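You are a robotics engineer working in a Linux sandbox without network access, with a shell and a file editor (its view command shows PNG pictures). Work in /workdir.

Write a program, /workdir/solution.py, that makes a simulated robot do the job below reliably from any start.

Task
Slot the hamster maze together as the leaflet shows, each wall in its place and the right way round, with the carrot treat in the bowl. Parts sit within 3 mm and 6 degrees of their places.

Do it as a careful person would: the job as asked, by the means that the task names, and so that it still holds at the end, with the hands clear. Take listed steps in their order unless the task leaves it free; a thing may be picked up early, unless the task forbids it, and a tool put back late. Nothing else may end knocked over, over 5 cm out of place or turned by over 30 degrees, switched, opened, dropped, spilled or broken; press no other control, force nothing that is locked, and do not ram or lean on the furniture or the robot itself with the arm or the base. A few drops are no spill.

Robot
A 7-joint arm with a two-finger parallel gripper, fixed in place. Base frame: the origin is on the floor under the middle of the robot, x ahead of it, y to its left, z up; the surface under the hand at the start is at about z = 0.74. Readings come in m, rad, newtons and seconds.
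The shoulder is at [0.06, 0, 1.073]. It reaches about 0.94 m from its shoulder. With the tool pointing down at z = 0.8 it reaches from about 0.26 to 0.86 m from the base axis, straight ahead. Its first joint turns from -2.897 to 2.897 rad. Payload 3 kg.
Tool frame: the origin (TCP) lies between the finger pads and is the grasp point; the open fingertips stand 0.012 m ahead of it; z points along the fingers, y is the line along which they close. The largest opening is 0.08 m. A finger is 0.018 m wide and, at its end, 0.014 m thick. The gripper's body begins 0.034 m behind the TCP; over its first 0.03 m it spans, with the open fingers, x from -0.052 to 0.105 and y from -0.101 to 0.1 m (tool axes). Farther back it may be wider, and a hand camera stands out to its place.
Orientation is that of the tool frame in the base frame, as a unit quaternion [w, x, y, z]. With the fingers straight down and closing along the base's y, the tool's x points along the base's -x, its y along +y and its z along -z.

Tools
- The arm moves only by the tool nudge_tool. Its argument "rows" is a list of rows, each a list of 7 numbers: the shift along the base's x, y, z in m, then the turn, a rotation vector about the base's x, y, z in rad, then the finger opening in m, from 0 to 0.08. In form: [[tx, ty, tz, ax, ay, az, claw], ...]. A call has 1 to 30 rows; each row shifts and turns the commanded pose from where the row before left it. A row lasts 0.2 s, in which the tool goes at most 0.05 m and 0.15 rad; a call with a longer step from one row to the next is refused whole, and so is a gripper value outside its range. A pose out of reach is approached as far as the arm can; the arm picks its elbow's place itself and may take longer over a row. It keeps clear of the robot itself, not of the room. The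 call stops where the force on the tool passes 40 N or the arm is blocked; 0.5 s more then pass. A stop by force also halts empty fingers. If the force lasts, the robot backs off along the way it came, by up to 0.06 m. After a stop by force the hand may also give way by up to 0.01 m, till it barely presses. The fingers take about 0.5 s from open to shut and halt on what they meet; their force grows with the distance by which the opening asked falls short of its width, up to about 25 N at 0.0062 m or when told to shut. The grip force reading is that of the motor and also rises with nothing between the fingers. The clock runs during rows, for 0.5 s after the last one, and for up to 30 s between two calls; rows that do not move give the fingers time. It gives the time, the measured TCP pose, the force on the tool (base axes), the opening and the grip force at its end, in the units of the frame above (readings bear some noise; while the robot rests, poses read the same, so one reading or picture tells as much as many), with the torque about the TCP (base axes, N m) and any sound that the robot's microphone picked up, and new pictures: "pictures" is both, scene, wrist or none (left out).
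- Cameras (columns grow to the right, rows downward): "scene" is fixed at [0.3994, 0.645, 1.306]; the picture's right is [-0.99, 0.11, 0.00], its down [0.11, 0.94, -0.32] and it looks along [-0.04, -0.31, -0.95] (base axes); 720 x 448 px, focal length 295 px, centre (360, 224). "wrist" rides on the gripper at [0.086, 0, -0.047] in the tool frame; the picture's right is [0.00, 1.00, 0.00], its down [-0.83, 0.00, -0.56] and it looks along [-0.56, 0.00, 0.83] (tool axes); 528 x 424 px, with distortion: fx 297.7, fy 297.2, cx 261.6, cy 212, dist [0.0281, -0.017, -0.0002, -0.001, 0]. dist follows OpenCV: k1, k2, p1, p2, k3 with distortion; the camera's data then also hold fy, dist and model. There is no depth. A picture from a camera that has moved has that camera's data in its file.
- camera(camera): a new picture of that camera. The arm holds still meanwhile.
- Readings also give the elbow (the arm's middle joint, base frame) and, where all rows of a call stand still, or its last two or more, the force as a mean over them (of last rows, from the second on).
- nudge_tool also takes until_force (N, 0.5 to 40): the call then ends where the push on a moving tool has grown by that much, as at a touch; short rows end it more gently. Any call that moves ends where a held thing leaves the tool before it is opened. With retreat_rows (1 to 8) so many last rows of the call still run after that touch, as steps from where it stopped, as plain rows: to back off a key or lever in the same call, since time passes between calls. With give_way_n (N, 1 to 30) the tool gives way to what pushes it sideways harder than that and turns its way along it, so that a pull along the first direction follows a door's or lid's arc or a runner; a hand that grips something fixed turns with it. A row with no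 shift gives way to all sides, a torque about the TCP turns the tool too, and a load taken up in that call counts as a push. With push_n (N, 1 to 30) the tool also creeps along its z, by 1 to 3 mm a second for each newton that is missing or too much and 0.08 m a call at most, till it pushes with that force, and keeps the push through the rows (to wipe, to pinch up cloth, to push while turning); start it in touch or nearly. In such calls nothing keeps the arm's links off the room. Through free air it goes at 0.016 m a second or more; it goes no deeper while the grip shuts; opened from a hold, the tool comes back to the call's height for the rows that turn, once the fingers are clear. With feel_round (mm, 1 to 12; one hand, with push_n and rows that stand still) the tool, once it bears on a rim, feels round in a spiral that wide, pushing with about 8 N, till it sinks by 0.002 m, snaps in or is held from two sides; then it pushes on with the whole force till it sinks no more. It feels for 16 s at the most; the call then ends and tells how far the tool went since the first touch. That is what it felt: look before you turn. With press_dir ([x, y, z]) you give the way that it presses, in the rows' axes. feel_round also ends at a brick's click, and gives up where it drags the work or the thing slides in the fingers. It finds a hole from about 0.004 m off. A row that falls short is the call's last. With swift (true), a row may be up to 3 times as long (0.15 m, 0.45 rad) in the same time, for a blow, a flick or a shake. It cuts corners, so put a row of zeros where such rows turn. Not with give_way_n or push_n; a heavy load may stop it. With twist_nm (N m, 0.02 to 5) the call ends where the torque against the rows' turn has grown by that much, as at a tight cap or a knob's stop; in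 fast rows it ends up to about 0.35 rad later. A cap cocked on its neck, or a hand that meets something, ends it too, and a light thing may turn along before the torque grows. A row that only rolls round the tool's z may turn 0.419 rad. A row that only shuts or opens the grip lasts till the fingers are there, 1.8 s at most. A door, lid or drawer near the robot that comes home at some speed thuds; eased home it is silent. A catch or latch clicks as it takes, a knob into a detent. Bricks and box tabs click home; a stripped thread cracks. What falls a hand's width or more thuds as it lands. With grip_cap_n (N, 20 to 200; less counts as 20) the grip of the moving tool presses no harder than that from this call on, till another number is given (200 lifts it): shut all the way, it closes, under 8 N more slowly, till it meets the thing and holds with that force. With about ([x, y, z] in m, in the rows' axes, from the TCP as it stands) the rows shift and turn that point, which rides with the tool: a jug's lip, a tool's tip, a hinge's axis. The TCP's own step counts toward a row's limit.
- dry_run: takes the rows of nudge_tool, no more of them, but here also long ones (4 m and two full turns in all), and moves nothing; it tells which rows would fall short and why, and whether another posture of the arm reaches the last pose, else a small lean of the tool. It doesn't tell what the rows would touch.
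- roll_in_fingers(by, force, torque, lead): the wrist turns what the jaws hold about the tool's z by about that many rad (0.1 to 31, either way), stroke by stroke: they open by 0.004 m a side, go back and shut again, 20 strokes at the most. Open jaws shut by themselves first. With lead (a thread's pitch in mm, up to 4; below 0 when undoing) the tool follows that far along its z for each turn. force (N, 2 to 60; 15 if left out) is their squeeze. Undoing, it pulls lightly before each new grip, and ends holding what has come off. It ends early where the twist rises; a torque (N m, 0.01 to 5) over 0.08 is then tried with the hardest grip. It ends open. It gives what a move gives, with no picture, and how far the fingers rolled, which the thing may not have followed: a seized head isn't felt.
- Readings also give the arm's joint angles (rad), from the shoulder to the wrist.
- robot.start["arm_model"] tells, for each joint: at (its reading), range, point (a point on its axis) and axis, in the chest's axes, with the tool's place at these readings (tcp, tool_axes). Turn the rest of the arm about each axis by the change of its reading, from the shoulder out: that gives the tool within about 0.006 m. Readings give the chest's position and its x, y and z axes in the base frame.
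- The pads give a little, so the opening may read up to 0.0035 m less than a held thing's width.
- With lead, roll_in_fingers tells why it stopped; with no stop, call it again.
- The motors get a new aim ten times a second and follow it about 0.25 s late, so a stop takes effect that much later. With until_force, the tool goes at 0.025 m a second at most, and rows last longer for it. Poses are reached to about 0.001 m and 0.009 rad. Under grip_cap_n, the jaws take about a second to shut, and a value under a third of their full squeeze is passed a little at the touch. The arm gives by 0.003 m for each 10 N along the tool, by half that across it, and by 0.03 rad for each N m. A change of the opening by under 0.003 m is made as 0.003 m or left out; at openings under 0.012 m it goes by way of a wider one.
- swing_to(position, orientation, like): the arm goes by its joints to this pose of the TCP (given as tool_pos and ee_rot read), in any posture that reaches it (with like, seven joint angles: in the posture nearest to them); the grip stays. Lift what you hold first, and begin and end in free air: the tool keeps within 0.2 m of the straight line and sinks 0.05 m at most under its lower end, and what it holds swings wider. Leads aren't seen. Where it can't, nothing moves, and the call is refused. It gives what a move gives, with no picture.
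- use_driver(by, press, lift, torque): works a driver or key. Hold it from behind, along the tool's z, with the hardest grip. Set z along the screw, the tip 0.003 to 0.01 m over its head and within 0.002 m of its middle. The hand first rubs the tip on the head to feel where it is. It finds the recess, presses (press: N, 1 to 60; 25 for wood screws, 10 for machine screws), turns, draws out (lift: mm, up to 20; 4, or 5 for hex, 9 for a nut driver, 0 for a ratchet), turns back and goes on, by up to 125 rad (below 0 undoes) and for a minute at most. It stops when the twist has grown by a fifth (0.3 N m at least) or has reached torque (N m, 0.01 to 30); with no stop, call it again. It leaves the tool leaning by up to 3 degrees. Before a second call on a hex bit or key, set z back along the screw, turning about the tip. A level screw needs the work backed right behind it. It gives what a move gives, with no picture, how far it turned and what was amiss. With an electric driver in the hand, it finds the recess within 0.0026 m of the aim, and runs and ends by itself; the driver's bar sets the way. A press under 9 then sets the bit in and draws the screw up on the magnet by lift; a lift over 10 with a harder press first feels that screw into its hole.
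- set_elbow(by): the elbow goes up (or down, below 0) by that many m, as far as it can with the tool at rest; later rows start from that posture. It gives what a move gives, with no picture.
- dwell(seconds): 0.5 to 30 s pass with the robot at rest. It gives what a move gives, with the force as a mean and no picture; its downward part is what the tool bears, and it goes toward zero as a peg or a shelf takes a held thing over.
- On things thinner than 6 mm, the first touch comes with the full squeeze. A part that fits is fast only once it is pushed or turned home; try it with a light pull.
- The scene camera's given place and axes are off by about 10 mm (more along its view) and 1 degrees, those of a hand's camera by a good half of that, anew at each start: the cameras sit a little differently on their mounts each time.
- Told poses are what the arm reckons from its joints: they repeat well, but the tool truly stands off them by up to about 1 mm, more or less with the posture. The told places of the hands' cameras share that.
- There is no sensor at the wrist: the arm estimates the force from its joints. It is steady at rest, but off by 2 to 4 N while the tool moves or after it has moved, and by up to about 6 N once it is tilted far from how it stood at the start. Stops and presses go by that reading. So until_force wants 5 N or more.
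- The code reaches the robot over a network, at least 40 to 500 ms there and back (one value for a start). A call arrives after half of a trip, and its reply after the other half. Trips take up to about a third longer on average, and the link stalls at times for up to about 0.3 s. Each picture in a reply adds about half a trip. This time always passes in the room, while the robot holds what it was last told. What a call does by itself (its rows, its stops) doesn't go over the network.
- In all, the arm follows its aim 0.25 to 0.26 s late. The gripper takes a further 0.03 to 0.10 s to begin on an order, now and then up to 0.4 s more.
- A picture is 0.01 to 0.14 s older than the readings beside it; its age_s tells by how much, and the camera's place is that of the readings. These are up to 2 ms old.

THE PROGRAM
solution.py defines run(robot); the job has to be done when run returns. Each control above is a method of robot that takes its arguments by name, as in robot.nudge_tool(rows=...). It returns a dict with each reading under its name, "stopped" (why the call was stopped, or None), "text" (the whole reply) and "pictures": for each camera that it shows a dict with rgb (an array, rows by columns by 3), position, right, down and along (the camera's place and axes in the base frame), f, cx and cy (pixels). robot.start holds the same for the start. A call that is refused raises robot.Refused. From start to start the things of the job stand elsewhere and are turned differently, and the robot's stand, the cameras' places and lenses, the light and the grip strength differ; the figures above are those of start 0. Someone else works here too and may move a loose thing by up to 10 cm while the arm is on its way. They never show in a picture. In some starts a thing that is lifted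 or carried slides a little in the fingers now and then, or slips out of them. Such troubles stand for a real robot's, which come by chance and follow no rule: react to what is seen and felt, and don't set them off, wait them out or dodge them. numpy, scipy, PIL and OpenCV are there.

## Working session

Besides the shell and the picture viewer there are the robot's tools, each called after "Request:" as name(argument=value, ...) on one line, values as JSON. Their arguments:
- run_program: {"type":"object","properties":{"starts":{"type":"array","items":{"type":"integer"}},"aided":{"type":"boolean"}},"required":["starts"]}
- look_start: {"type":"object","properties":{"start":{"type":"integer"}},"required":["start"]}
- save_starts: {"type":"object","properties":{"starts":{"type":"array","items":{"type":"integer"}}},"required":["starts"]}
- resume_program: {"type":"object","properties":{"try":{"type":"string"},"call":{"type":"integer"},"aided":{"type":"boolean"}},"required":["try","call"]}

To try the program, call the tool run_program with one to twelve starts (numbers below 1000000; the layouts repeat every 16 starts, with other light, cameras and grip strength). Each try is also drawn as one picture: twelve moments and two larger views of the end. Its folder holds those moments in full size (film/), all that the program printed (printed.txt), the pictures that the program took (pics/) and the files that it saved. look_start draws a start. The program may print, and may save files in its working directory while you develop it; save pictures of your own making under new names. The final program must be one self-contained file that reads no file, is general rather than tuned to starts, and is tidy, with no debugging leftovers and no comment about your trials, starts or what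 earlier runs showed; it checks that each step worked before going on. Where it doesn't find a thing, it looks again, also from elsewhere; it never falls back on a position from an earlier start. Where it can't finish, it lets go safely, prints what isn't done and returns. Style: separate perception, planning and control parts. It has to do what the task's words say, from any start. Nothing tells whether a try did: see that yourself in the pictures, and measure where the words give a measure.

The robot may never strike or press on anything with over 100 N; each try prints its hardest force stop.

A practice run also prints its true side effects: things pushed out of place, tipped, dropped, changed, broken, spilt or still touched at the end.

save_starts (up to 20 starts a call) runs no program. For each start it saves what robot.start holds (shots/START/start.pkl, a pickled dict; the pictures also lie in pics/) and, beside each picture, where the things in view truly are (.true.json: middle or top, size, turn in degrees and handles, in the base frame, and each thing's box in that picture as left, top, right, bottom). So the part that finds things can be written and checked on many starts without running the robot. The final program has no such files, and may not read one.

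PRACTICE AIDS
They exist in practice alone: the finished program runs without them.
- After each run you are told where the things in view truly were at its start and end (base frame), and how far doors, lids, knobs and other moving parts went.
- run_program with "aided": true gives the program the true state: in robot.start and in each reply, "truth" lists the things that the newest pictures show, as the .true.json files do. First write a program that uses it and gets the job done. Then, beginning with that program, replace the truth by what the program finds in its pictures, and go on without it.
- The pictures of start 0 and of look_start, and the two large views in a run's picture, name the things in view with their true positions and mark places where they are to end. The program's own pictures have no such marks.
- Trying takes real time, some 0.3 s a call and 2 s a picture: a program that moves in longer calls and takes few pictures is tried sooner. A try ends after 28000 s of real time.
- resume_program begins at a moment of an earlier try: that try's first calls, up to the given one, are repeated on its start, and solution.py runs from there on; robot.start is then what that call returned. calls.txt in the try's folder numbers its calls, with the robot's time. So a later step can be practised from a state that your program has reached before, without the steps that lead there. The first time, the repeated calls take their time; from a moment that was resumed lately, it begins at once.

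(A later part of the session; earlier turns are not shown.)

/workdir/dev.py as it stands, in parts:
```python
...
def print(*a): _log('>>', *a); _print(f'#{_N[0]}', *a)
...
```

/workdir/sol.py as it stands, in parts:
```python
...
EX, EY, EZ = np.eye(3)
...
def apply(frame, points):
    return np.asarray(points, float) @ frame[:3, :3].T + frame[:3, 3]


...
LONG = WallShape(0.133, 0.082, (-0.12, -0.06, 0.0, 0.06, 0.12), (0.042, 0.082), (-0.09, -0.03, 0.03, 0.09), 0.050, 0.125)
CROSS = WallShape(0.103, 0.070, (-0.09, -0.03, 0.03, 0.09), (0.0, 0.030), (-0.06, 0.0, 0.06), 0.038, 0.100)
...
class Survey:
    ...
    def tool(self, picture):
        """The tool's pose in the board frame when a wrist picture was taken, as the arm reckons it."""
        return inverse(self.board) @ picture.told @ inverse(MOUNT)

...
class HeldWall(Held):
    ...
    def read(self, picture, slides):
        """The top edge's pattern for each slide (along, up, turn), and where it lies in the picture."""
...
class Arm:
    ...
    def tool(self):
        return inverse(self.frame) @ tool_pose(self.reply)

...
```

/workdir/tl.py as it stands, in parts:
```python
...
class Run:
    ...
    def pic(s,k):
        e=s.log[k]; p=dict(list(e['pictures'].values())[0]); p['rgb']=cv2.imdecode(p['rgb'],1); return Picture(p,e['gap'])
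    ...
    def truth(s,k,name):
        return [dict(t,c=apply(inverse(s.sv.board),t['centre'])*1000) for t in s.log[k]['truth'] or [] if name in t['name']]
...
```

```bash
cd /workdir && grep -h -B4 -A1 "False" runs/013_start0/log.txt runs/013_start26/log.txt | cut -c1-170; cat > t_true.py <<'E'
from tl import *
import re
# true in-hand pose of walls when the tracker gave up
for d in sorted(glob.glob('runs/'+sys.argv[1]+'*')):
    R=Run(d[5:]); txt=open(d+'/log.txt').read()
    for m in re.finditer(r'pic(\d+) measure (\S+) False',txt):
        k=int(m[1]); nm,ih=R.log[k]['held']; tool=R.sv.tool(R.pic(k)); sh=LONG if 'long' in nm else CROSS
        est=apply(tool@ih,EZ*sh.height/2); t=min(R.truth(k,nm),key=lambda t:np.linalg.norm(t['c']/1000-est))
        print(d[5:],k,nm,m[2],'shift',t['c']-est*1000,'tilt',t['tilt'])
E
python t_true.py 013
```

```text
   #216 nudge t346 at[231.   11.1  33.5] off[ 1.   0.  -0.5] [-0.4 -0.   0. ] F[-1.1  0.7  2.9] gap 23.9 q3 0.23 
   #217 nudge t347 at[231.   11.1  33.6] off[ 1.   0.1 -0.4] [-0.4  0.1  0. ] F[-1.3  0.7  3.2] gap 4.0 q3 0.23 
   #219 nudge t348 at[230.3  11.3  48.5] off[ 0.3  0.3 -0.5] [-0.3  0.   0. ] F[-0.6  0.5  0.7] gap 4.0 q3 0.24 
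   #220 nudge t352 at[-119.3    6.   149.6] off[ 0.7 -0.2 -0.2] [-0.1  0.2  0.4] F[-0.3 -1.3  2.2] gap 4.0 q3 0.44 
  pic78 measure 0.17 False slid [0. 0. 0.] [0. 0. 0.]
>> brown cross wall: it slid in the fingers
--
   #219 nudge t357 at[229.1  10.6  34.1] off[-0.9 -0.5  0.1] [ 0.   0.3 -0.2] F[-0.8  0.6  0. ] gap 23.9 q3 0.46 
   #220 nudge t358 at[229.8  10.2  34.3] off[-0.2 -0.8  0.3] [0.1 0.1 0. ] F[ 1.8  0.6 -0.1] gap 4.0 q3 0.46 
   #222 nudge t359 at[228.8  10.   49.1] off[-1.2 -1.   0.1] [ 0.1  0.2 -0.1] F[ 1.7 -0.3 -0.4] gap 3.4 q3 0.47 
   #223 nudge t362 at[118.6   4.3 150.1] off[-1.4 -0.8  0.1] [ 0.   0.3 -0.2] F[-1.3  0.1 -0.1] gap 3.4 q3 0.61 
  pic80 measure 0.22 False slid [0. 0. 0.] [0. 0. 0.]
>> brown cross wall: it slid in the fingers
--
   #245 nudge t395 at[184.6  10.6  33.6] off[-0.4 -0.1 -0.4] [-0.4 -0.2 -0.2] F[-2.1 -0.1  0.2] gap 24.3 q3 0.39 
   #246 nudge t396 at[184.9  10.6  33.8] off[-0.1 -0.1 -0.2] [-0.4 -0.2 -0.1] F[-1.1  0.4  0.6] gap 4.0 q3 0.39 
   #248 nudge t397 at[185.2  10.8  49. ] off[0.2 0.  0. ] [-0.3 -0.2 -0.1] F[-0.6  2.1  0.1] gap 4.0 q3 0.40 
   #249 nudge t400 at[120.1   5.2 149.6] off[ 0.1 -0.3 -0. ] [ 0.  -0.2 -0.2] F[-0.5  0.1 -0.5] gap 4.0 q3 0.49 
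  pic89 measure 0.24 False slid [0. 0. 0.] [0. 0. 0.]
>> brown cross wall: it slid in the fingers
013_start0 78 brown cross wall 0.17 shift [ -0.04   0.44 -14.49] tilt 0
013_start26 80 brown cross wall 0.22 shift [  0.59   0.67 -14.78] tilt 0
013_start26 89 brown cross wall 0.24 shift [  0.55  -0.17 -14.77] tilt 0
```

```bash
cd /workdir && ls && wc -l src/*.py && cat build.sh
```

```text
build.sh
dev.py
dev_look.py
geo.py
mkres.py
mont.py
old
pics
runs
shots
sol.py
solution.py
src
start0
t_b.py
t_bowl.py
t_bowl2.py
t_c.py
t_conf.py
t_held.py
t_lay.py
t_obj.py
t_ov.py
t_plan.py
t_post.py
t_post2.py
t_post3.py
t_rail.py
t_reach.py
t_slide.py
t_surv.py
t_track.py
t_true.py
tl.py
v
xlib.py
xsetup.py
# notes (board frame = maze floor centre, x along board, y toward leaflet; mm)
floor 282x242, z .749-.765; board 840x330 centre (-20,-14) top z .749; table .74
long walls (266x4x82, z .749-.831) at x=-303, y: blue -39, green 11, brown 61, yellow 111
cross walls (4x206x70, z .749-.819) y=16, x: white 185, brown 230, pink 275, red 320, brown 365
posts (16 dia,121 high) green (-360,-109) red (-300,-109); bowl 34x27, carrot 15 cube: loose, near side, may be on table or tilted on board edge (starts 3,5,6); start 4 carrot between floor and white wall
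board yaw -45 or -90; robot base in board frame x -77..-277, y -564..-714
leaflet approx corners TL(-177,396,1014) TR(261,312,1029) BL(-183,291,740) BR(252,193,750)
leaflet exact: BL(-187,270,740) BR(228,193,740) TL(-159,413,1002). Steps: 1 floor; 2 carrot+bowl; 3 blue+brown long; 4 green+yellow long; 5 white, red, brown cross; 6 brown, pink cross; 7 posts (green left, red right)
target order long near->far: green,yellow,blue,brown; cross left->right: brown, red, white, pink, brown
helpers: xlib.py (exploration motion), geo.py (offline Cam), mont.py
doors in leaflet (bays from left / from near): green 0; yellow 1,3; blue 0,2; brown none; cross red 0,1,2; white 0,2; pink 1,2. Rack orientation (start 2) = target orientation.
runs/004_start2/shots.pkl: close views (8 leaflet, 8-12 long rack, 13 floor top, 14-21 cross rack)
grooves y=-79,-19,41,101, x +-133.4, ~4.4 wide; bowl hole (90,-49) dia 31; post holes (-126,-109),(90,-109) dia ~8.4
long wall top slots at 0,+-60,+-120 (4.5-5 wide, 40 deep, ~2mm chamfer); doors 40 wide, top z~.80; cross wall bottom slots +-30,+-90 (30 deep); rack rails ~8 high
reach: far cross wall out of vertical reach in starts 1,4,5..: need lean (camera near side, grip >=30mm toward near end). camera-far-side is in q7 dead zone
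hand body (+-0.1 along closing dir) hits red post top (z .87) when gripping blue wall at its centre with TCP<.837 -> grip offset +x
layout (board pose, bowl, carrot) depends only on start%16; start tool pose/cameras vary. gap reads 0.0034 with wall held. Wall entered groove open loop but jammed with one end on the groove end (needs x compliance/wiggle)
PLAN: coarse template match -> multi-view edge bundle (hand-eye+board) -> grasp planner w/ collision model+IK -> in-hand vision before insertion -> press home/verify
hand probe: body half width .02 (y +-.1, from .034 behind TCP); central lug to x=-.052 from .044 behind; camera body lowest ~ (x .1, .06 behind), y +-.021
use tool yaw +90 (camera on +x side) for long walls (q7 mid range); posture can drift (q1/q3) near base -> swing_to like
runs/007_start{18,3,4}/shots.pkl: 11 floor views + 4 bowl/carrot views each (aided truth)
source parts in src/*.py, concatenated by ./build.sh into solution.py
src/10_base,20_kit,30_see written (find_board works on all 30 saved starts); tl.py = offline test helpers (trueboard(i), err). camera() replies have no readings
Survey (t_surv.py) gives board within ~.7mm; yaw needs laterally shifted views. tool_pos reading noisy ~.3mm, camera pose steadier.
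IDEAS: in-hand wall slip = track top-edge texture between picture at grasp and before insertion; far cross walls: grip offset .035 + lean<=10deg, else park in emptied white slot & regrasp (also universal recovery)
src/50_plan,60_arm written; xsetup.py = experiment helpers. run 008 (start 15): all 4 long walls + white cross wall went in with vision alignment, low force
groove lateral tolerance ~+-.7mm (rests on top otherwise), x +-2..3; no friction fit; walls pivot in fingers at ~.2Nm; jam = one end on floor top (pressing doesn't help, shift toward low end). Long walls lean up to 2deg after release, cross wall chamfers cope. Vertical stiffness ~2N/mm. joint stick-slip +-.7mm/.25deg so alignment loop limit-cycles
dry_run reply text: 'every row is in reach' / 'would fall short: ...'
   89 src/10_base.py
  157 src/20_kit.py
  323 src/30_see.py
  387 src/40_parts.py
  253 src/50_plan.py
   78 src/60_arm.py
  425 src/70_job.py
 1712 total
#!/bin/sh
cd /workdir; cat src/[0-9]*.py > sol.py; cp sol.py solution.py
[ "$1" = dev ] && cat dev.py >> solution.py
python -c "import solution"
```

```bash
cd /workdir && cat src/10_base.py src/20_kit.py
```

```text
"""Slots the hamster maze together as its leaflet shows.

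Parts of this file: the kit's geometry, perception, planning, control, and the job itself.
Lengths are in m. Poses are 4 x 4 matrices. The board frame has its origin in the middle of the
maze floor's top face, x along the grooves (toward the bowl's seat), y toward the leaflet, z up.
"""
from dataclasses import dataclass
from itertools import product
from typing import Callable

import cv2
import numpy as np
from scipy import ndimage
from scipy.optimize import least_squares, linear_sum_assignment
from scipy.spatial.transform import Rotation

MM = 0.001
DEG = np.pi / 180
EX, EY, EZ = np.eye(3)


class Trouble(Exception):
    """A step did not work."""


def pose(position=(0, 0, 0), rotvec=(0, 0, 0)):
    result = np.eye(4)
    result[:3, :3] = cv2.Rodrigues(np.asarray(rotvec, float))[0]
    result[:3, 3] = position
    return result


def inverse(frame):
    result = np.eye(4)
    result[:3, :3] = frame[:3, :3].T
    result[:3, 3] = -frame[:3, :3].T @ frame[:3, 3]
    return result


def apply(frame, points):
    return np.asarray(points, float) @ frame[:3, :3].T + frame[:3, 3]


def shifted(frame, shift):
    return pose(shift) @ frame


def at_height(frame, z):
    return shifted(frame, EZ * (z - frame[2, 3]))


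def turned(frame, rotvec, about):
    return pose(about, rotvec) @ pose(-np.asarray(about)) @ frame


def difference(to, start):
    """The shift and the rotation vector that lead from one pose to another."""
    return to[:3, 3] - start[:3, 3], Rotation.from_matrix(to[:3, :3] @ start[:3, :3].T).as_rotvec()


def unit(vectors):
    return vectors / np.maximum(np.linalg.norm(vectors, axis=-1, keepdims=True), 1e-12)


@dataclass
class Box:
    frame: np.ndarray
    half: np.ndarray

    @staticmethod
    def between(low, high, frame=np.eye(4)):
        low, high = np.asarray(low, float), np.asarray(high, float)
        return Box(frame @ pose((low + high) / 2), np.abs(high - low) / 2)

    def distance(self, points):
        """Signed distance of the points from the box."""
        over = np.abs(apply(inverse(self.frame), points)) - self.half
        return np.linalg.norm(np.maximum(over, 0), axis=-1) + np.minimum(over.max(axis=-1), 0)

    def hides(self, eye, points):
        """Which of the sight lines from the eye to the points pass through the box."""
        back = inverse(self.frame)
        eye = apply(back, eye)
        ray = apply(back, points) - eye + 1e-12
        a, b = (-self.half - eye) / ray, (self.half - eye) / ray
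        enter, leave = np.minimum(a, b).max(axis=-1), np.maximum(a, b).min(axis=-1)
        return (enter < leave) & (enter < 1) & (leave > 0)


# ----------------------------------------------------------------------------------------------
# The kit and the hand
# ----------------------------------------------------------------------------------------------

TABLE_HEIGHT = 0.74
TABLE_Z, BOARD_Z, SEAT_Z, RAIL_Z = -0.025, -0.016, -0.012, -0.002
FLOOR_HALF = (0.141, 0.121)
BOARD_LOW, BOARD_HIGH = (-0.440, -0.179), (0.400, 0.151)
GROOVE_Y = (-0.079, -0.019, 0.041, 0.101)
GROOVE_HALF = (0.1333, 0.0022)
RAIL_SIDES = (0.0022, 0.0082)
BOWL_SEAT, BOWL_SEAT_RADIUS = (0.090, -0.049), 0.0153
POST_HOLES, POST_HOLE_RADIUS = {"green": (-0.126, -0.109), "red": (0.090, -0.109)}, 0.0042

MOUNT = np.array([[0, -0.8270, -0.5622, 0.0858],
                  [1, 0, 0, 0],
                  [0, -0.5622, 0.8270, -0.0478],
                  [0, 0, 0, 1]])
FINGERTIP = 0.012


def finger_boxes(tool, gap, margin=0.0):
    """The fingers, which widen from their pads toward the hand."""
    boxes = []
    for side in (-1, 1):
        for outer, half_width, back, front in ((0.015, 0.009, -0.008, FINGERTIP), (0.021, 0.0105, -0.018, -0.008),
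                                               (0.028, 0.0105, -0.045, -0.018)):
            boxes.append(Box.between((-half_width - margin, side * (gap / 2 - margin), back - margin),
                                     (half_width + margin, side * (gap / 2 + outer + margin), front + margin), tool))
    return boxes


THICKNESS = 0.004
BOWL_RADIUS, BOWL_BORE, BOWL_FOOT, BOWL_HEIGHT = 0.017, 0.0138, 0.015, 0.027
CARROT_SIDE = 0.015
POST_HEIGHT, POST_RADIUS, POST_HEAD_RADIUS, POST_HEAD_SPAN = 0.121, 0.004, 0.008, (0.100, 0.112)
POST_HEAD_Z = np.mean(POST_HEAD_SPAN)

# Each paint as the logarithms of red to green and of blue to green.
PAINTS = {"blue": (-0.74, 0.51), "green": (-0.72, -0.67), "brown": (0.29, -0.66), "yellow": (0.35, -2.1),
          "white": (0.07, -0.13), "pink": (0.5, 0.02), "red": (1.6, -0.3)}


@dataclass(frozen=True)
class WallShape:
    """A wall's own frame: origin in the middle of its lower edge, x along it, z up."""
    half: float
    height: float
    slots: tuple
    slot_span: tuple
    bays: tuple
    door_height: float
    rail_half: float


LONG = WallShape(0.133, 0.082, (-0.12, -0.06, 0.0, 0.06, 0.12), (0.042, 0.082), (-0.09, -0.03, 0.03, 0.09), 0.050, 0.125)
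CROSS = WallShape(0.103, 0.070, (-0.09, -0.03, 0.03, 0.09), (0.0, 0.030), (-0.06, 0.0, 0.06), 0.038, 0.100)
RACKS = {LONG: [pose((-0.303, y, BOARD_Z)) for y in (-0.039, 0.011, 0.061, 0.111)],
         CROSS: [pose((x, 0.016, BOARD_Z), 90 * DEG * EZ) for x in (0.185, 0.230, 0.275, 0.320, 0.365)]}
POST_STANDS = [pose((x, -0.109, BOARD_Z)) for x in (-0.360, -0.300)]


class Part:
    """A loose part. All its poses are in the board frame.

    `home` is where it belongs and `entry` how far it travels down into that place. `frame` is where it was last
    seen, or None while it is lost, and `rest` the place in a rack or stand that it came from. `middle` is a point
    in its own frame.
    """

    entry = -SEAT_Z

    def __init__(self, name, home):
        self.name, self.home = name, home
        self.frame = self.rest = None


class Bowl(Part):
    width, middle = 2 * BOWL_RADIUS, EZ * BOWL_HEIGHT / 2

    def boxes(self, frame):
        return [Box.between((-BOWL_FOOT, -BOWL_FOOT, 0), (BOWL_FOOT, BOWL_FOOT, BOWL_HEIGHT),
                            frame @ pose(rotvec=turn * EZ)) for turn in (0, 45 * DEG)]


class Carrot(Part):
    width, middle, entry = CARROT_SIDE, np.zeros(3), 0.006

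    def boxes(self, frame):
        return [Box(frame, np.full(3, CARROT_SIDE / 2))]


class Post(Part):
    width, middle = 2 * POST_HEAD_RADIUS, EZ * POST_HEIGHT / 2

    def __init__(self, colour):
        super().__init__(f"{colour} post", pose((*POST_HOLES[colour], SEAT_Z)))
        self.colour = colour

    def boxes(self, frame):
        neck = POST_HEAD_SPAN[0]
        return [Box.between((-r, -r, low), (r, r, high), frame)
                for r, low, high in ((POST_RADIUS, 0, neck), (POST_HEAD_RADIUS, neck, POST_HEIGHT))]


class Wall(Part):
    width = THICKNESS

    def __init__(self, colour, shape, line, doors=()):
        """`line` counts the grooves from the posts' side, or the long walls' slots from the left."""
        home = (pose((0, GROOVE_Y[line], SEAT_Z)) if shape is LONG else
                pose((LONG.slots[line], np.mean(GROOVE_Y), 0), 90 * DEG * EZ))
        super().__init__(f"{colour} {'long' if shape is LONG else 'cross'} wall", home)
        self.colour, self.shape, self.middle = colour, shape, EZ * shape.height / 2
        self.entry = -SEAT_Z if shape is LONG else SEAT_Z + LONG.height
        self.doors = np.array([bay in doors for bay in range(len(shape.bays))])
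        self.symmetric = np.array_equal(self.doors, self.doors[::-1])

    def boxes(self, frame):
        return [wall_box(self.shape, frame)]


def wall_box(shape, frame, margin=0.0):
    return Box.between((-shape.half - margin, -THICKNESS / 2 - margin, 0),
                       (shape.half + margin, THICKNESS / 2 + margin, shape.height + margin), frame)


def leaflet_parts():
    """The parts in the order of the leaflet's steps 2 to 7."""
    return [Bowl("bowl", pose((*BOWL_SEAT, SEAT_Z))), Carrot("carrot", pose((*BOWL_SEAT, SEAT_Z + BOWL_HEIGHT + 0.002))),
            Wall("blue", LONG, 2, (0, 2)), Wall("brown", LONG, 3),
            Wall("green", LONG, 0, (0,)), Wall("yellow", LONG, 1, (1, 3)),
            Wall("white", CROSS, 2, (0, 2)), Wall("red", CROSS, 1, (0, 1, 2)), Wall("brown", CROSS, 0),
            Wall("brown", CROSS, 4), Wall("pink", CROSS, 3, (1, 2)),
            Post("red"), Post("green")]


def fixed_boxes():
    """The table, the board, the maze floor, the racks' rails and the posts' stands."""
    boxes = [Box.between((-0.7, -0.24, -0.1), (0.7, 0.5, TABLE_Z)),
             Box.between((*BOARD_LOW, -0.1), (*BOARD_HIGH, BOARD_Z)),
             Box.between((-FLOOR_HALF[0], -FLOOR_HALF[1], -0.1), (*FLOOR_HALF, 0))]
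    boxes += [Box.between((-shape.rail_half, -RAIL_SIDES[1], 0), (shape.rail_half, RAIL_SIDES[1], RAIL_Z - BOARD_Z), frame)
              for shape, frames in RACKS.items() for frame in frames]
    return boxes + [Box.between((-0.010, -0.010, 0), (0.010, 0.010, RAIL_Z - BOARD_Z), frame) for frame in POST_STANDS]


def ground_level(point):
    if np.all(np.abs(point[:2]) < FLOOR_HALF):
        return 0.0
    return BOARD_Z if np.all((point[:2] > BOARD_LOW) & (point[:2] < BOARD_HIGH)) else TABLE_Z


def tilt(frame):
    return np.arccos(np.clip(frame[2, 2], -1, 1))
```

```bash
cd /workdir && cat src/30_see.py
```

```text
# ----------------------------------------------------------------------------------------------
# Perception
# ----------------------------------------------------------------------------------------------

class Picture:
    """A picture with its lens, the told pose of its camera (base frame) and the finger opening at the time."""

    def __init__(self, data, gap):
        self.rgb = np.asarray(data["rgb"], np.float32)
        self.size = np.array(self.rgb.shape[1::-1])
        self.focal = np.array([data["f"], data.get("fy", data["f"])], float)
        self.centre = np.array([data["cx"], data["cy"]], float)
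        self.dist = np.array(data.get("dist", np.zeros(5)), float)
        axes = Rotation.from_matrix(np.array([data["right"], data["down"], data["along"]]).T)
        self.told = pose(data["position"], axes.as_rotvec())
        self.gap = gap

    def project(self, eye, points):
        """Pixels of the points, for the camera pose `eye` given in the points' frame."""
        local = apply(inverse(eye), points)
        depth = np.maximum(local[..., 2], 1e-4)
        x, y = local[..., 0] / depth, local[..., 1] / depth
        r2 = np.minimum(x * x + y * y, 2.0)
        k1, k2, p1, p2, k3 = self.dist
        gain = 1 + r2 * (k1 + r2 * (k2 + r2 * k3))
        flat = np.stack([x * gain + 2 * p1 * x * y + p2 * (r2 + 2 * x * x),
                         y * gain + 2 * p2 * x * y + p1 * (r2 + 2 * y * y)], axis=-1)
        return np.where(x[..., None] ** 2 + y[..., None] ** 2 < 9, flat * self.focal + self.centre, -1e4)

    def rays(self, eye, pixels):
        flat = (np.asarray(pixels, float).reshape(-1, 1, 2) - self.centre) / self.focal
        flat = cv2.undistortPoints(flat, np.eye(3), self.dist).reshape(-1, 2)
        return unit(np.c_[flat, np.ones(len(flat))]) @ eye[:3, :3].T

    def on_level(self, eye, pixels, z):
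        rays = self.rays(eye, pixels)
        return eye[:3, 3] + rays * ((z - eye[2, 3]) / np.minimum(rays[:, 2:], -1e-3))

    def contains(self, pixels, border=0):
        return np.all((pixels >= border) & (pixels <= self.size - 1 - border), axis=-1)


def tool_pose(reply):
    w, x, y, z = reply["ee_rot"]
    return pose(reply["tool_pos"], Rotation.from_quat([x, y, z, w]).as_rotvec())


def sample(image, pixels):
    """Interpolated values of an image at a 2-D array of pixels."""
    pixels = pixels.astype(np.float32)
    return cv2.remap(image, pixels[..., 0], pixels[..., 1], cv2.INTER_CUBIC, borderMode=cv2.BORDER_REPLICATE)


def hidden(boxes, eye, points):
    result = np.zeros(np.shape(points)[:-1], bool)
    for box in boxes:
        result |= box.hides(eye[:3, 3], points)
    return result


@dataclass
class Outline:
    """Points on edges, each with the edge's direction and the way toward its stronger side."""
    points: np.ndarray
    along: np.ndarray
    toward: np.ndarray

    @staticmethod
    def line(start, end, toward, count):
        start, end = np.asarray(start, float), np.asarray(end, float)
        points = start + np.outer((np.arange(count) + 0.5) / count, end - start)
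        return Outline(points, np.tile(unit(end - start), (count, 1)), np.tile(toward, (count, 1)))

    @staticmethod
    def circle(centre, radius, count, outward=1):
        angle = np.arange(count) * 2 * np.pi / count
        radial = np.c_[np.cos(angle), np.sin(angle), np.zeros(count)]
        return Outline(np.asarray(centre) + radius * radial, np.cross(EZ, radial), outward * radial)

    @staticmethod
    def join(parts):
        return Outline(*(np.vstack([getattr(p, name) for p in parts]) for name in ("points", "along", "toward")))

    def only(self, keep):
        return Outline(self.points[keep], self.along[keep], self.toward[keep])

    def moved(self, frame):
        return Outline(apply(frame, self.points), self.along @ frame[:3, :3].T, self.toward @ frame[:3, :3].T)

    def normals(self, picture, eye):
        """The directions across the edges in a picture, toward their stronger side."""
        pixels = picture.project(eye, self.points)
        along, toward = (picture.project(eye, self.points + 1e-4 * way) - pixels for way in (self.along, self.toward))
        normals = unit(along)[:, ::-1] * (1, -1)
        return normals * np.where(np.sum(normals * toward, axis=1) < 0, -1, 1)[:, None]


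class Edges:
    """Where the edges of an outline are found in a picture, within `reach` pixels of where they are expected."""

    STEP = 0.5

    def __init__(self, picture, image, eye, outline, reach, contrast):
        outline = outline.only(picture.contains(picture.project(eye, outline.points), 4))
        self.picture, self.sought = picture, len(outline.points)
        self.points, self.pixels, self.normals = np.zeros((0, 3)), np.zeros((0, 2)), np.zeros((0, 2))
        if not self.sought:
            return
        pixels, normals = picture.project(eye, outline.points), outline.normals(picture, eye)
        along = normals[:, ::-1] * (1, -1)
        offsets = np.arange(-reach - 2, reach + 2.01, self.STEP)
        line = pixels[:, None] + offsets[:, None] * normals[:, None]
        profile = np.mean([sample(image, line + k * along[:, None]) for k in (-1, 0, 1)], axis=0)
        slope = ndimage.gaussian_filter1d(profile, 1.2, axis=1, order=1, mode="nearest") / self.STEP
        if slope.ndim == 3:
            slope = np.linalg.norm(slope, axis=2)
        peak = 3 + np.argmax((slope * np.exp(-0.35 * (offsets / reach) ** 2))[:, 3:-3], axis=1)
        before, top, after = (slope[np.arange(len(peak)), peak + k] for k in (-1, 0, 1))
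        found = (top > contrast) & (top >= before) & (top >= after)
        offset = offsets[peak] + self.STEP * 0.5 * (after - before) / np.maximum(2 * top - before - after, 1e-9)
        self.points, self.normals = outline.points[found], normals[found]
        self.pixels = (pixels + offset[:, None] * normals)[found]

    def misses(self, eye):
        """How many pixels the outline lies off the found edges, for a camera pose in the outline's frame."""
        return np.sum((self.picture.project(eye, self.points) - self.pixels) * self.normals, axis=1)

    def share(self, eye, within=1.0):
        return np.sum(np.abs(self.misses(eye)) < within) / max(self.sought, 1)


def robust_fit(misses, start, spread, scale):
    """The parameters that fit the misses (pixels) best, against outliers; each is expected within `spread` of 0."""
    spread = np.asarray(spread, float)

    def residuals(scaled):
        miss = misses(scaled * spread)
        return np.r_[np.sign(miss) * np.sqrt(np.log1p((miss / scale) ** 2)), scaled]

    return least_squares(residuals, np.asarray(start) / spread, method="lm", max_nfev=25 * len(spread)).x * spread


def floor_outline(eye):
    """The edges of the maze floor that stand out against something darker from this camera pose."""
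    parts = []
    (hx, hy), (gx, gy) = FLOOR_HALF, GROOVE_HALF
    for side in (-1, 1):
        if side * eye[0, 3] < hx:
            parts.append(Outline.line((side * hx, -hy, 0), (side * hx, hy, 0), -side * EX, 40))
        if side * eye[1, 3] < hy:
            parts.append(Outline.line((-hx, side * hy, 0), (hx, side * hy, 0), -side * EY, 30))
        for y in GROOVE_Y:
            parts.append(Outline.line((-gx, y + side * gy, 0), (gx, y + side * gy, 0), side * EY, 24))
            parts.append(Outline.line((side * gx, y - gy / 4, 0), (side * gx, y + gy / 4, 0), side * EX, 2))
    parts += [Outline.circle((*hole, 0), POST_HOLE_RADIUS, 10) for hole in POST_HOLES.values()]
    parts.append(Outline.circle((*BOWL_SEAT, 0), BOWL_SEAT_RADIUS, 24))
    return Outline.join(parts)


def rail_outline():
    """The edges of the rails' top faces."""
    parts = []
    for shape, frames in RACKS.items():
        for frame in frames:
            half, z, (along, across) = shape.rail_half, RAIL_Z - BOARD_Z, frame[:3, :2].T
            for side in (-1, 1):
                for y, inward in zip(side * np.array(RAIL_SIDES), (side, -side)):
                    parts.append(Outline.line(*apply(frame, [(-half, y, z), (half, y, z)]), inward * across, 8))
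                for end in (-1, 1):
                    parts.append(Outline.line(*apply(frame, [(end * half, side * y, z) for y in RAIL_SIDES]), -end * along, 1))
    return Outline.join(parts)


def wood_edges(picture, eye, outline, blockers, reach):
    outline = outline.only(~hidden(blockers, eye, outline.points))
    return Edges(picture, picture.rgb[..., :2].mean(axis=2), eye, outline, reach, 5.0)


def find_board(pictures, tool):
    """A rough pose of the board in the base frame, from its pattern of bare wood and grey-green mat."""
    cell, half = 0.006, 85
    xs, ys = np.arange(-0.8, 1.5, cell), np.arange(-1.4, 1.4, cell)
    grid = np.stack([*np.meshgrid(xs, ys), np.full((len(ys), len(xs)), TABLE_HEIGHT + 0.014)], axis=-1)
    seen = np.zeros(grid.shape[:2], np.float32)
    for picture in pictures:
        red, _, blue = cv2.split(cv2.GaussianBlur(picture.rgb, (0, 0), 1.0))
        pixels = picture.project(picture.told, grid)
        valid = picture.contains(pixels)
        valid[valid] = ~hidden(finger_boxes(tool, picture.gap, 0.006), picture.told, grid[valid])
        valid = valid.astype(np.float32)
        wood = sample((red - blue) / (red + blue + 60) + 0.15 * np.log(red + 20), pixels) * valid
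        around = cv2.GaussianBlur(wood, (0, 0), 8) / (cv2.GaussianBlur(valid, (0, 0), 8) + 1e-3)
        seen += np.clip((wood - around) / 0.08, -1, 1) * valid

    def within(points, low, high, margin=0.0):
        return np.all((points[..., :2] > np.subtract(low, margin)) & (points[..., :2] < np.add(high, margin)), axis=-1)

    steps = np.arange(-half, half + 1) * cell
    patch = np.stack([*np.meshgrid(steps, steps), np.zeros((len(steps),) * 2)], axis=-1)
    middles = grid[half:-half, half:-half, :2]
    best_score, best = -np.inf, None
    for yaw in np.arange(0, 360, 3) * DEG:
        local = apply(pose(rotvec=-yaw * EZ), patch)
        pattern = within(local, BOARD_LOW, BOARD_HIGH, 0.035) - 2.0 * within(local, BOARD_LOW, BOARD_HIGH)
        pattern[(np.abs(local[..., 0]) > 0.17) & (local[..., 1] > -0.08)] = 0
        pattern[within(local, np.negative(FLOOR_HALF), FLOOR_HALF)] = 1
        score = cv2.matchTemplate(seen, pattern.astype(np.float32), cv2.TM_CCORR)
        row, column = np.unravel_index(np.argmax(score), score.shape)
        if score[row, column] > best_score:
            best_score, best = score[row, column], pose((*middles[row, column], TABLE_HEIGHT - TABLE_Z), yaw * EZ)
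    return best


def match_floor(picture, board):
    """Sharpens a rough board pose by the floor's grooves. Returns the pose and how alike they look (up to 1)."""
    cell = 0.0015
    xs, ys = np.arange(-104, 105) * cell, np.arange(-92, 93) * cell
    x, y = np.meshgrid(xs, ys)
    pattern = (np.abs(x) < FLOOR_HALF[0]) & (np.abs(y) < FLOOR_HALF[1])
    for groove in GROOVE_Y:
        pattern &= (np.abs(y - groove) > GROOVE_HALF[1]) | (np.abs(x) > GROOVE_HALF[0])

    def detail(image):
        return cv2.GaussianBlur(image, (0, 0), 1.2) - cv2.GaussianBlur(image, (0, 0), 8)

    pattern, play = detail(pattern.astype(np.float32)), 50
    wide = np.meshgrid(np.arange(-104 - play, 105 + play) * cell, np.arange(-92 - play, 93 + play) * cell)
    grid = np.stack([*wide, np.zeros_like(wide[0])], axis=-1)
    best_score, best = -np.inf, board
    for yaw in np.arange(-10, 10.1, 1.0) * DEG:
        frame = board @ pose(rotvec=yaw * EZ)
        flat = sample(picture.rgb[..., 0].copy(), picture.project(inverse(frame) @ picture.told, grid))
        _, score, _, (column, row) = cv2.minMaxLoc(cv2.matchTemplate(detail(flat), pattern, cv2.TM_CCOEFF_NORMED))
        if score > best_score:
            best_score, best = score, frame @ pose(((column - play) * cell, (row - play) * cell, 0))
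    return best, best_score


class Survey:
    """Where the board stands, how the wrist camera truly sits on its mount, and where the loose floor has slid to."""

    def __init__(self, pictures, board, blockers):
        def eyes(p):
            self.board, self.mount = board @ pose(p[:3], p[3:6]), MOUNT @ pose(p[6:9], p[9:12])
            return [self.tool(picture) @ self.mount for picture in pictures]

        fit = np.zeros(13)
        spread = [0.02, 0.02, 0.002, 0.001, 0.001, 0.05] + [0.004] * 3 + [0.012] * 3 + [0.3]
        for reach, scale in ((16, 4.0), (8, 2.0), (3, 0.7), (2, 0.5)):
            edges = [wood_edges(picture, eye, floor_outline(eye),
                                blockers + finger_boxes(self.tool(picture), picture.gap, 0.004), reach)
                     for picture, eye in zip(pictures, eyes(fit))]
            fit = robust_fit(lambda p: np.concatenate([e.misses(eye) - p[12] for e, eye in zip(edges, eyes(p))]),
                             fit, spread, scale)
        self.quality = min(e.share(eye, 1.5) for e, eye in zip(edges, eyes(fit)))
        self.edge_bias, self.floor = fit[12], np.eye(4)

    def tool(self, picture):
        """The tool's pose in the board frame when a wrist picture was taken, as the arm reckons it."""
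        return inverse(self.board) @ picture.told @ inverse(MOUNT)

    def view(self, picture, blockers):
        tool = self.tool(picture)
        return View(picture, tool, tool @ self.mount, blockers + finger_boxes(tool, picture.gap, 0.001))

    def sighted(self, view, floor=True, rails=True):
        """The view with the arm's own error taken out, as far as the floor or the rails show in the picture."""
        def corrected(p):
            return shifted(turned(view.tool, p[3:6], view.tool[:3, 3]), p[:3])

        fit = np.zeros(7)
        blockers = [Box(box.frame, box.half + 0.002) for box in view.blockers]
        outline = Outline.join([floor_outline(view.eye).moved(self.floor)] * floor + [rail_outline()] * rails)
        for reach in (4, 2):
            edges = wood_edges(view.picture, corrected(fit) @ self.mount, outline, blockers, reach)
            fit = robust_fit(lambda p: edges.misses(corrected(p) @ self.mount) - self.edge_bias - p[6],
                             fit, [0.0005] * 3 + [0.001] * 3 + [0.2], 0.5)
        return View(view.picture, corrected(fit), corrected(fit) @ self.mount, view.blockers)

    def follow_floor(self, views):
        """Notes where the floor lies now, if it has slid. Returns the move."""
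        def frame_of(p):
            return self.floor @ pose((p[0], p[1], 0), p[2] * EZ)

        def misses(p):
            return np.concatenate([e.misses(inverse(frame_of(p)) @ view.eye) - self.edge_bias for e, view in zip(edges, views)])

        results = []
        for reaches in ((2,), (5, 2), (14, 6, 2)):
            fit = np.zeros(3)
            for reach in reaches:
                edges = [view.edges(view.picture.rgb[..., :2].mean(axis=2), frame_of(fit), floor_outline(view.eye), reach, 5.0)
                         for view in views]
                fit = robust_fit(misses, fit, (0.01, 0.01, 0.03), max(0.25 * reach, 0.5))
            results.append((np.sum(np.abs(misses(fit)) < 0.7) * (1.1 if len(reaches) == 1 else 1), fit))
        fit = max(results, key=lambda result: result[0])[1]
        if np.abs(fit * (1, 1, FLOOR_HALF[0])).max() < 0.0012:
            return np.eye(4)
        before, self.floor = self.floor, frame_of(fit)
        return self.floor @ inverse(before)


@dataclass
class View:
    """A wrist picture with the poses of tool and camera in the board frame, and what may block the sight."""
    picture: Picture
    tool: np.ndarray
    eye: np.ndarray
    blockers: list

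    def shows(self, points):
        return (self.picture.contains(self.picture.project(self.eye, points), 2)
                & ~hidden(self.blockers, self.eye, points))

    def colours(self, points):
        return sample(self.picture.rgb, self.picture.project(self.eye, points).reshape(1, -1, 2))[0]

    def edges(self, image, frame, outline, reach, contrast):
        """Finds the visible edges of an outline that is given in `frame`."""
        outline = outline.only(~hidden(self.blockers, self.eye, apply(frame, outline.points)))
        return Edges(self.picture, image, inverse(frame) @ self.eye, outline, reach, contrast)
```

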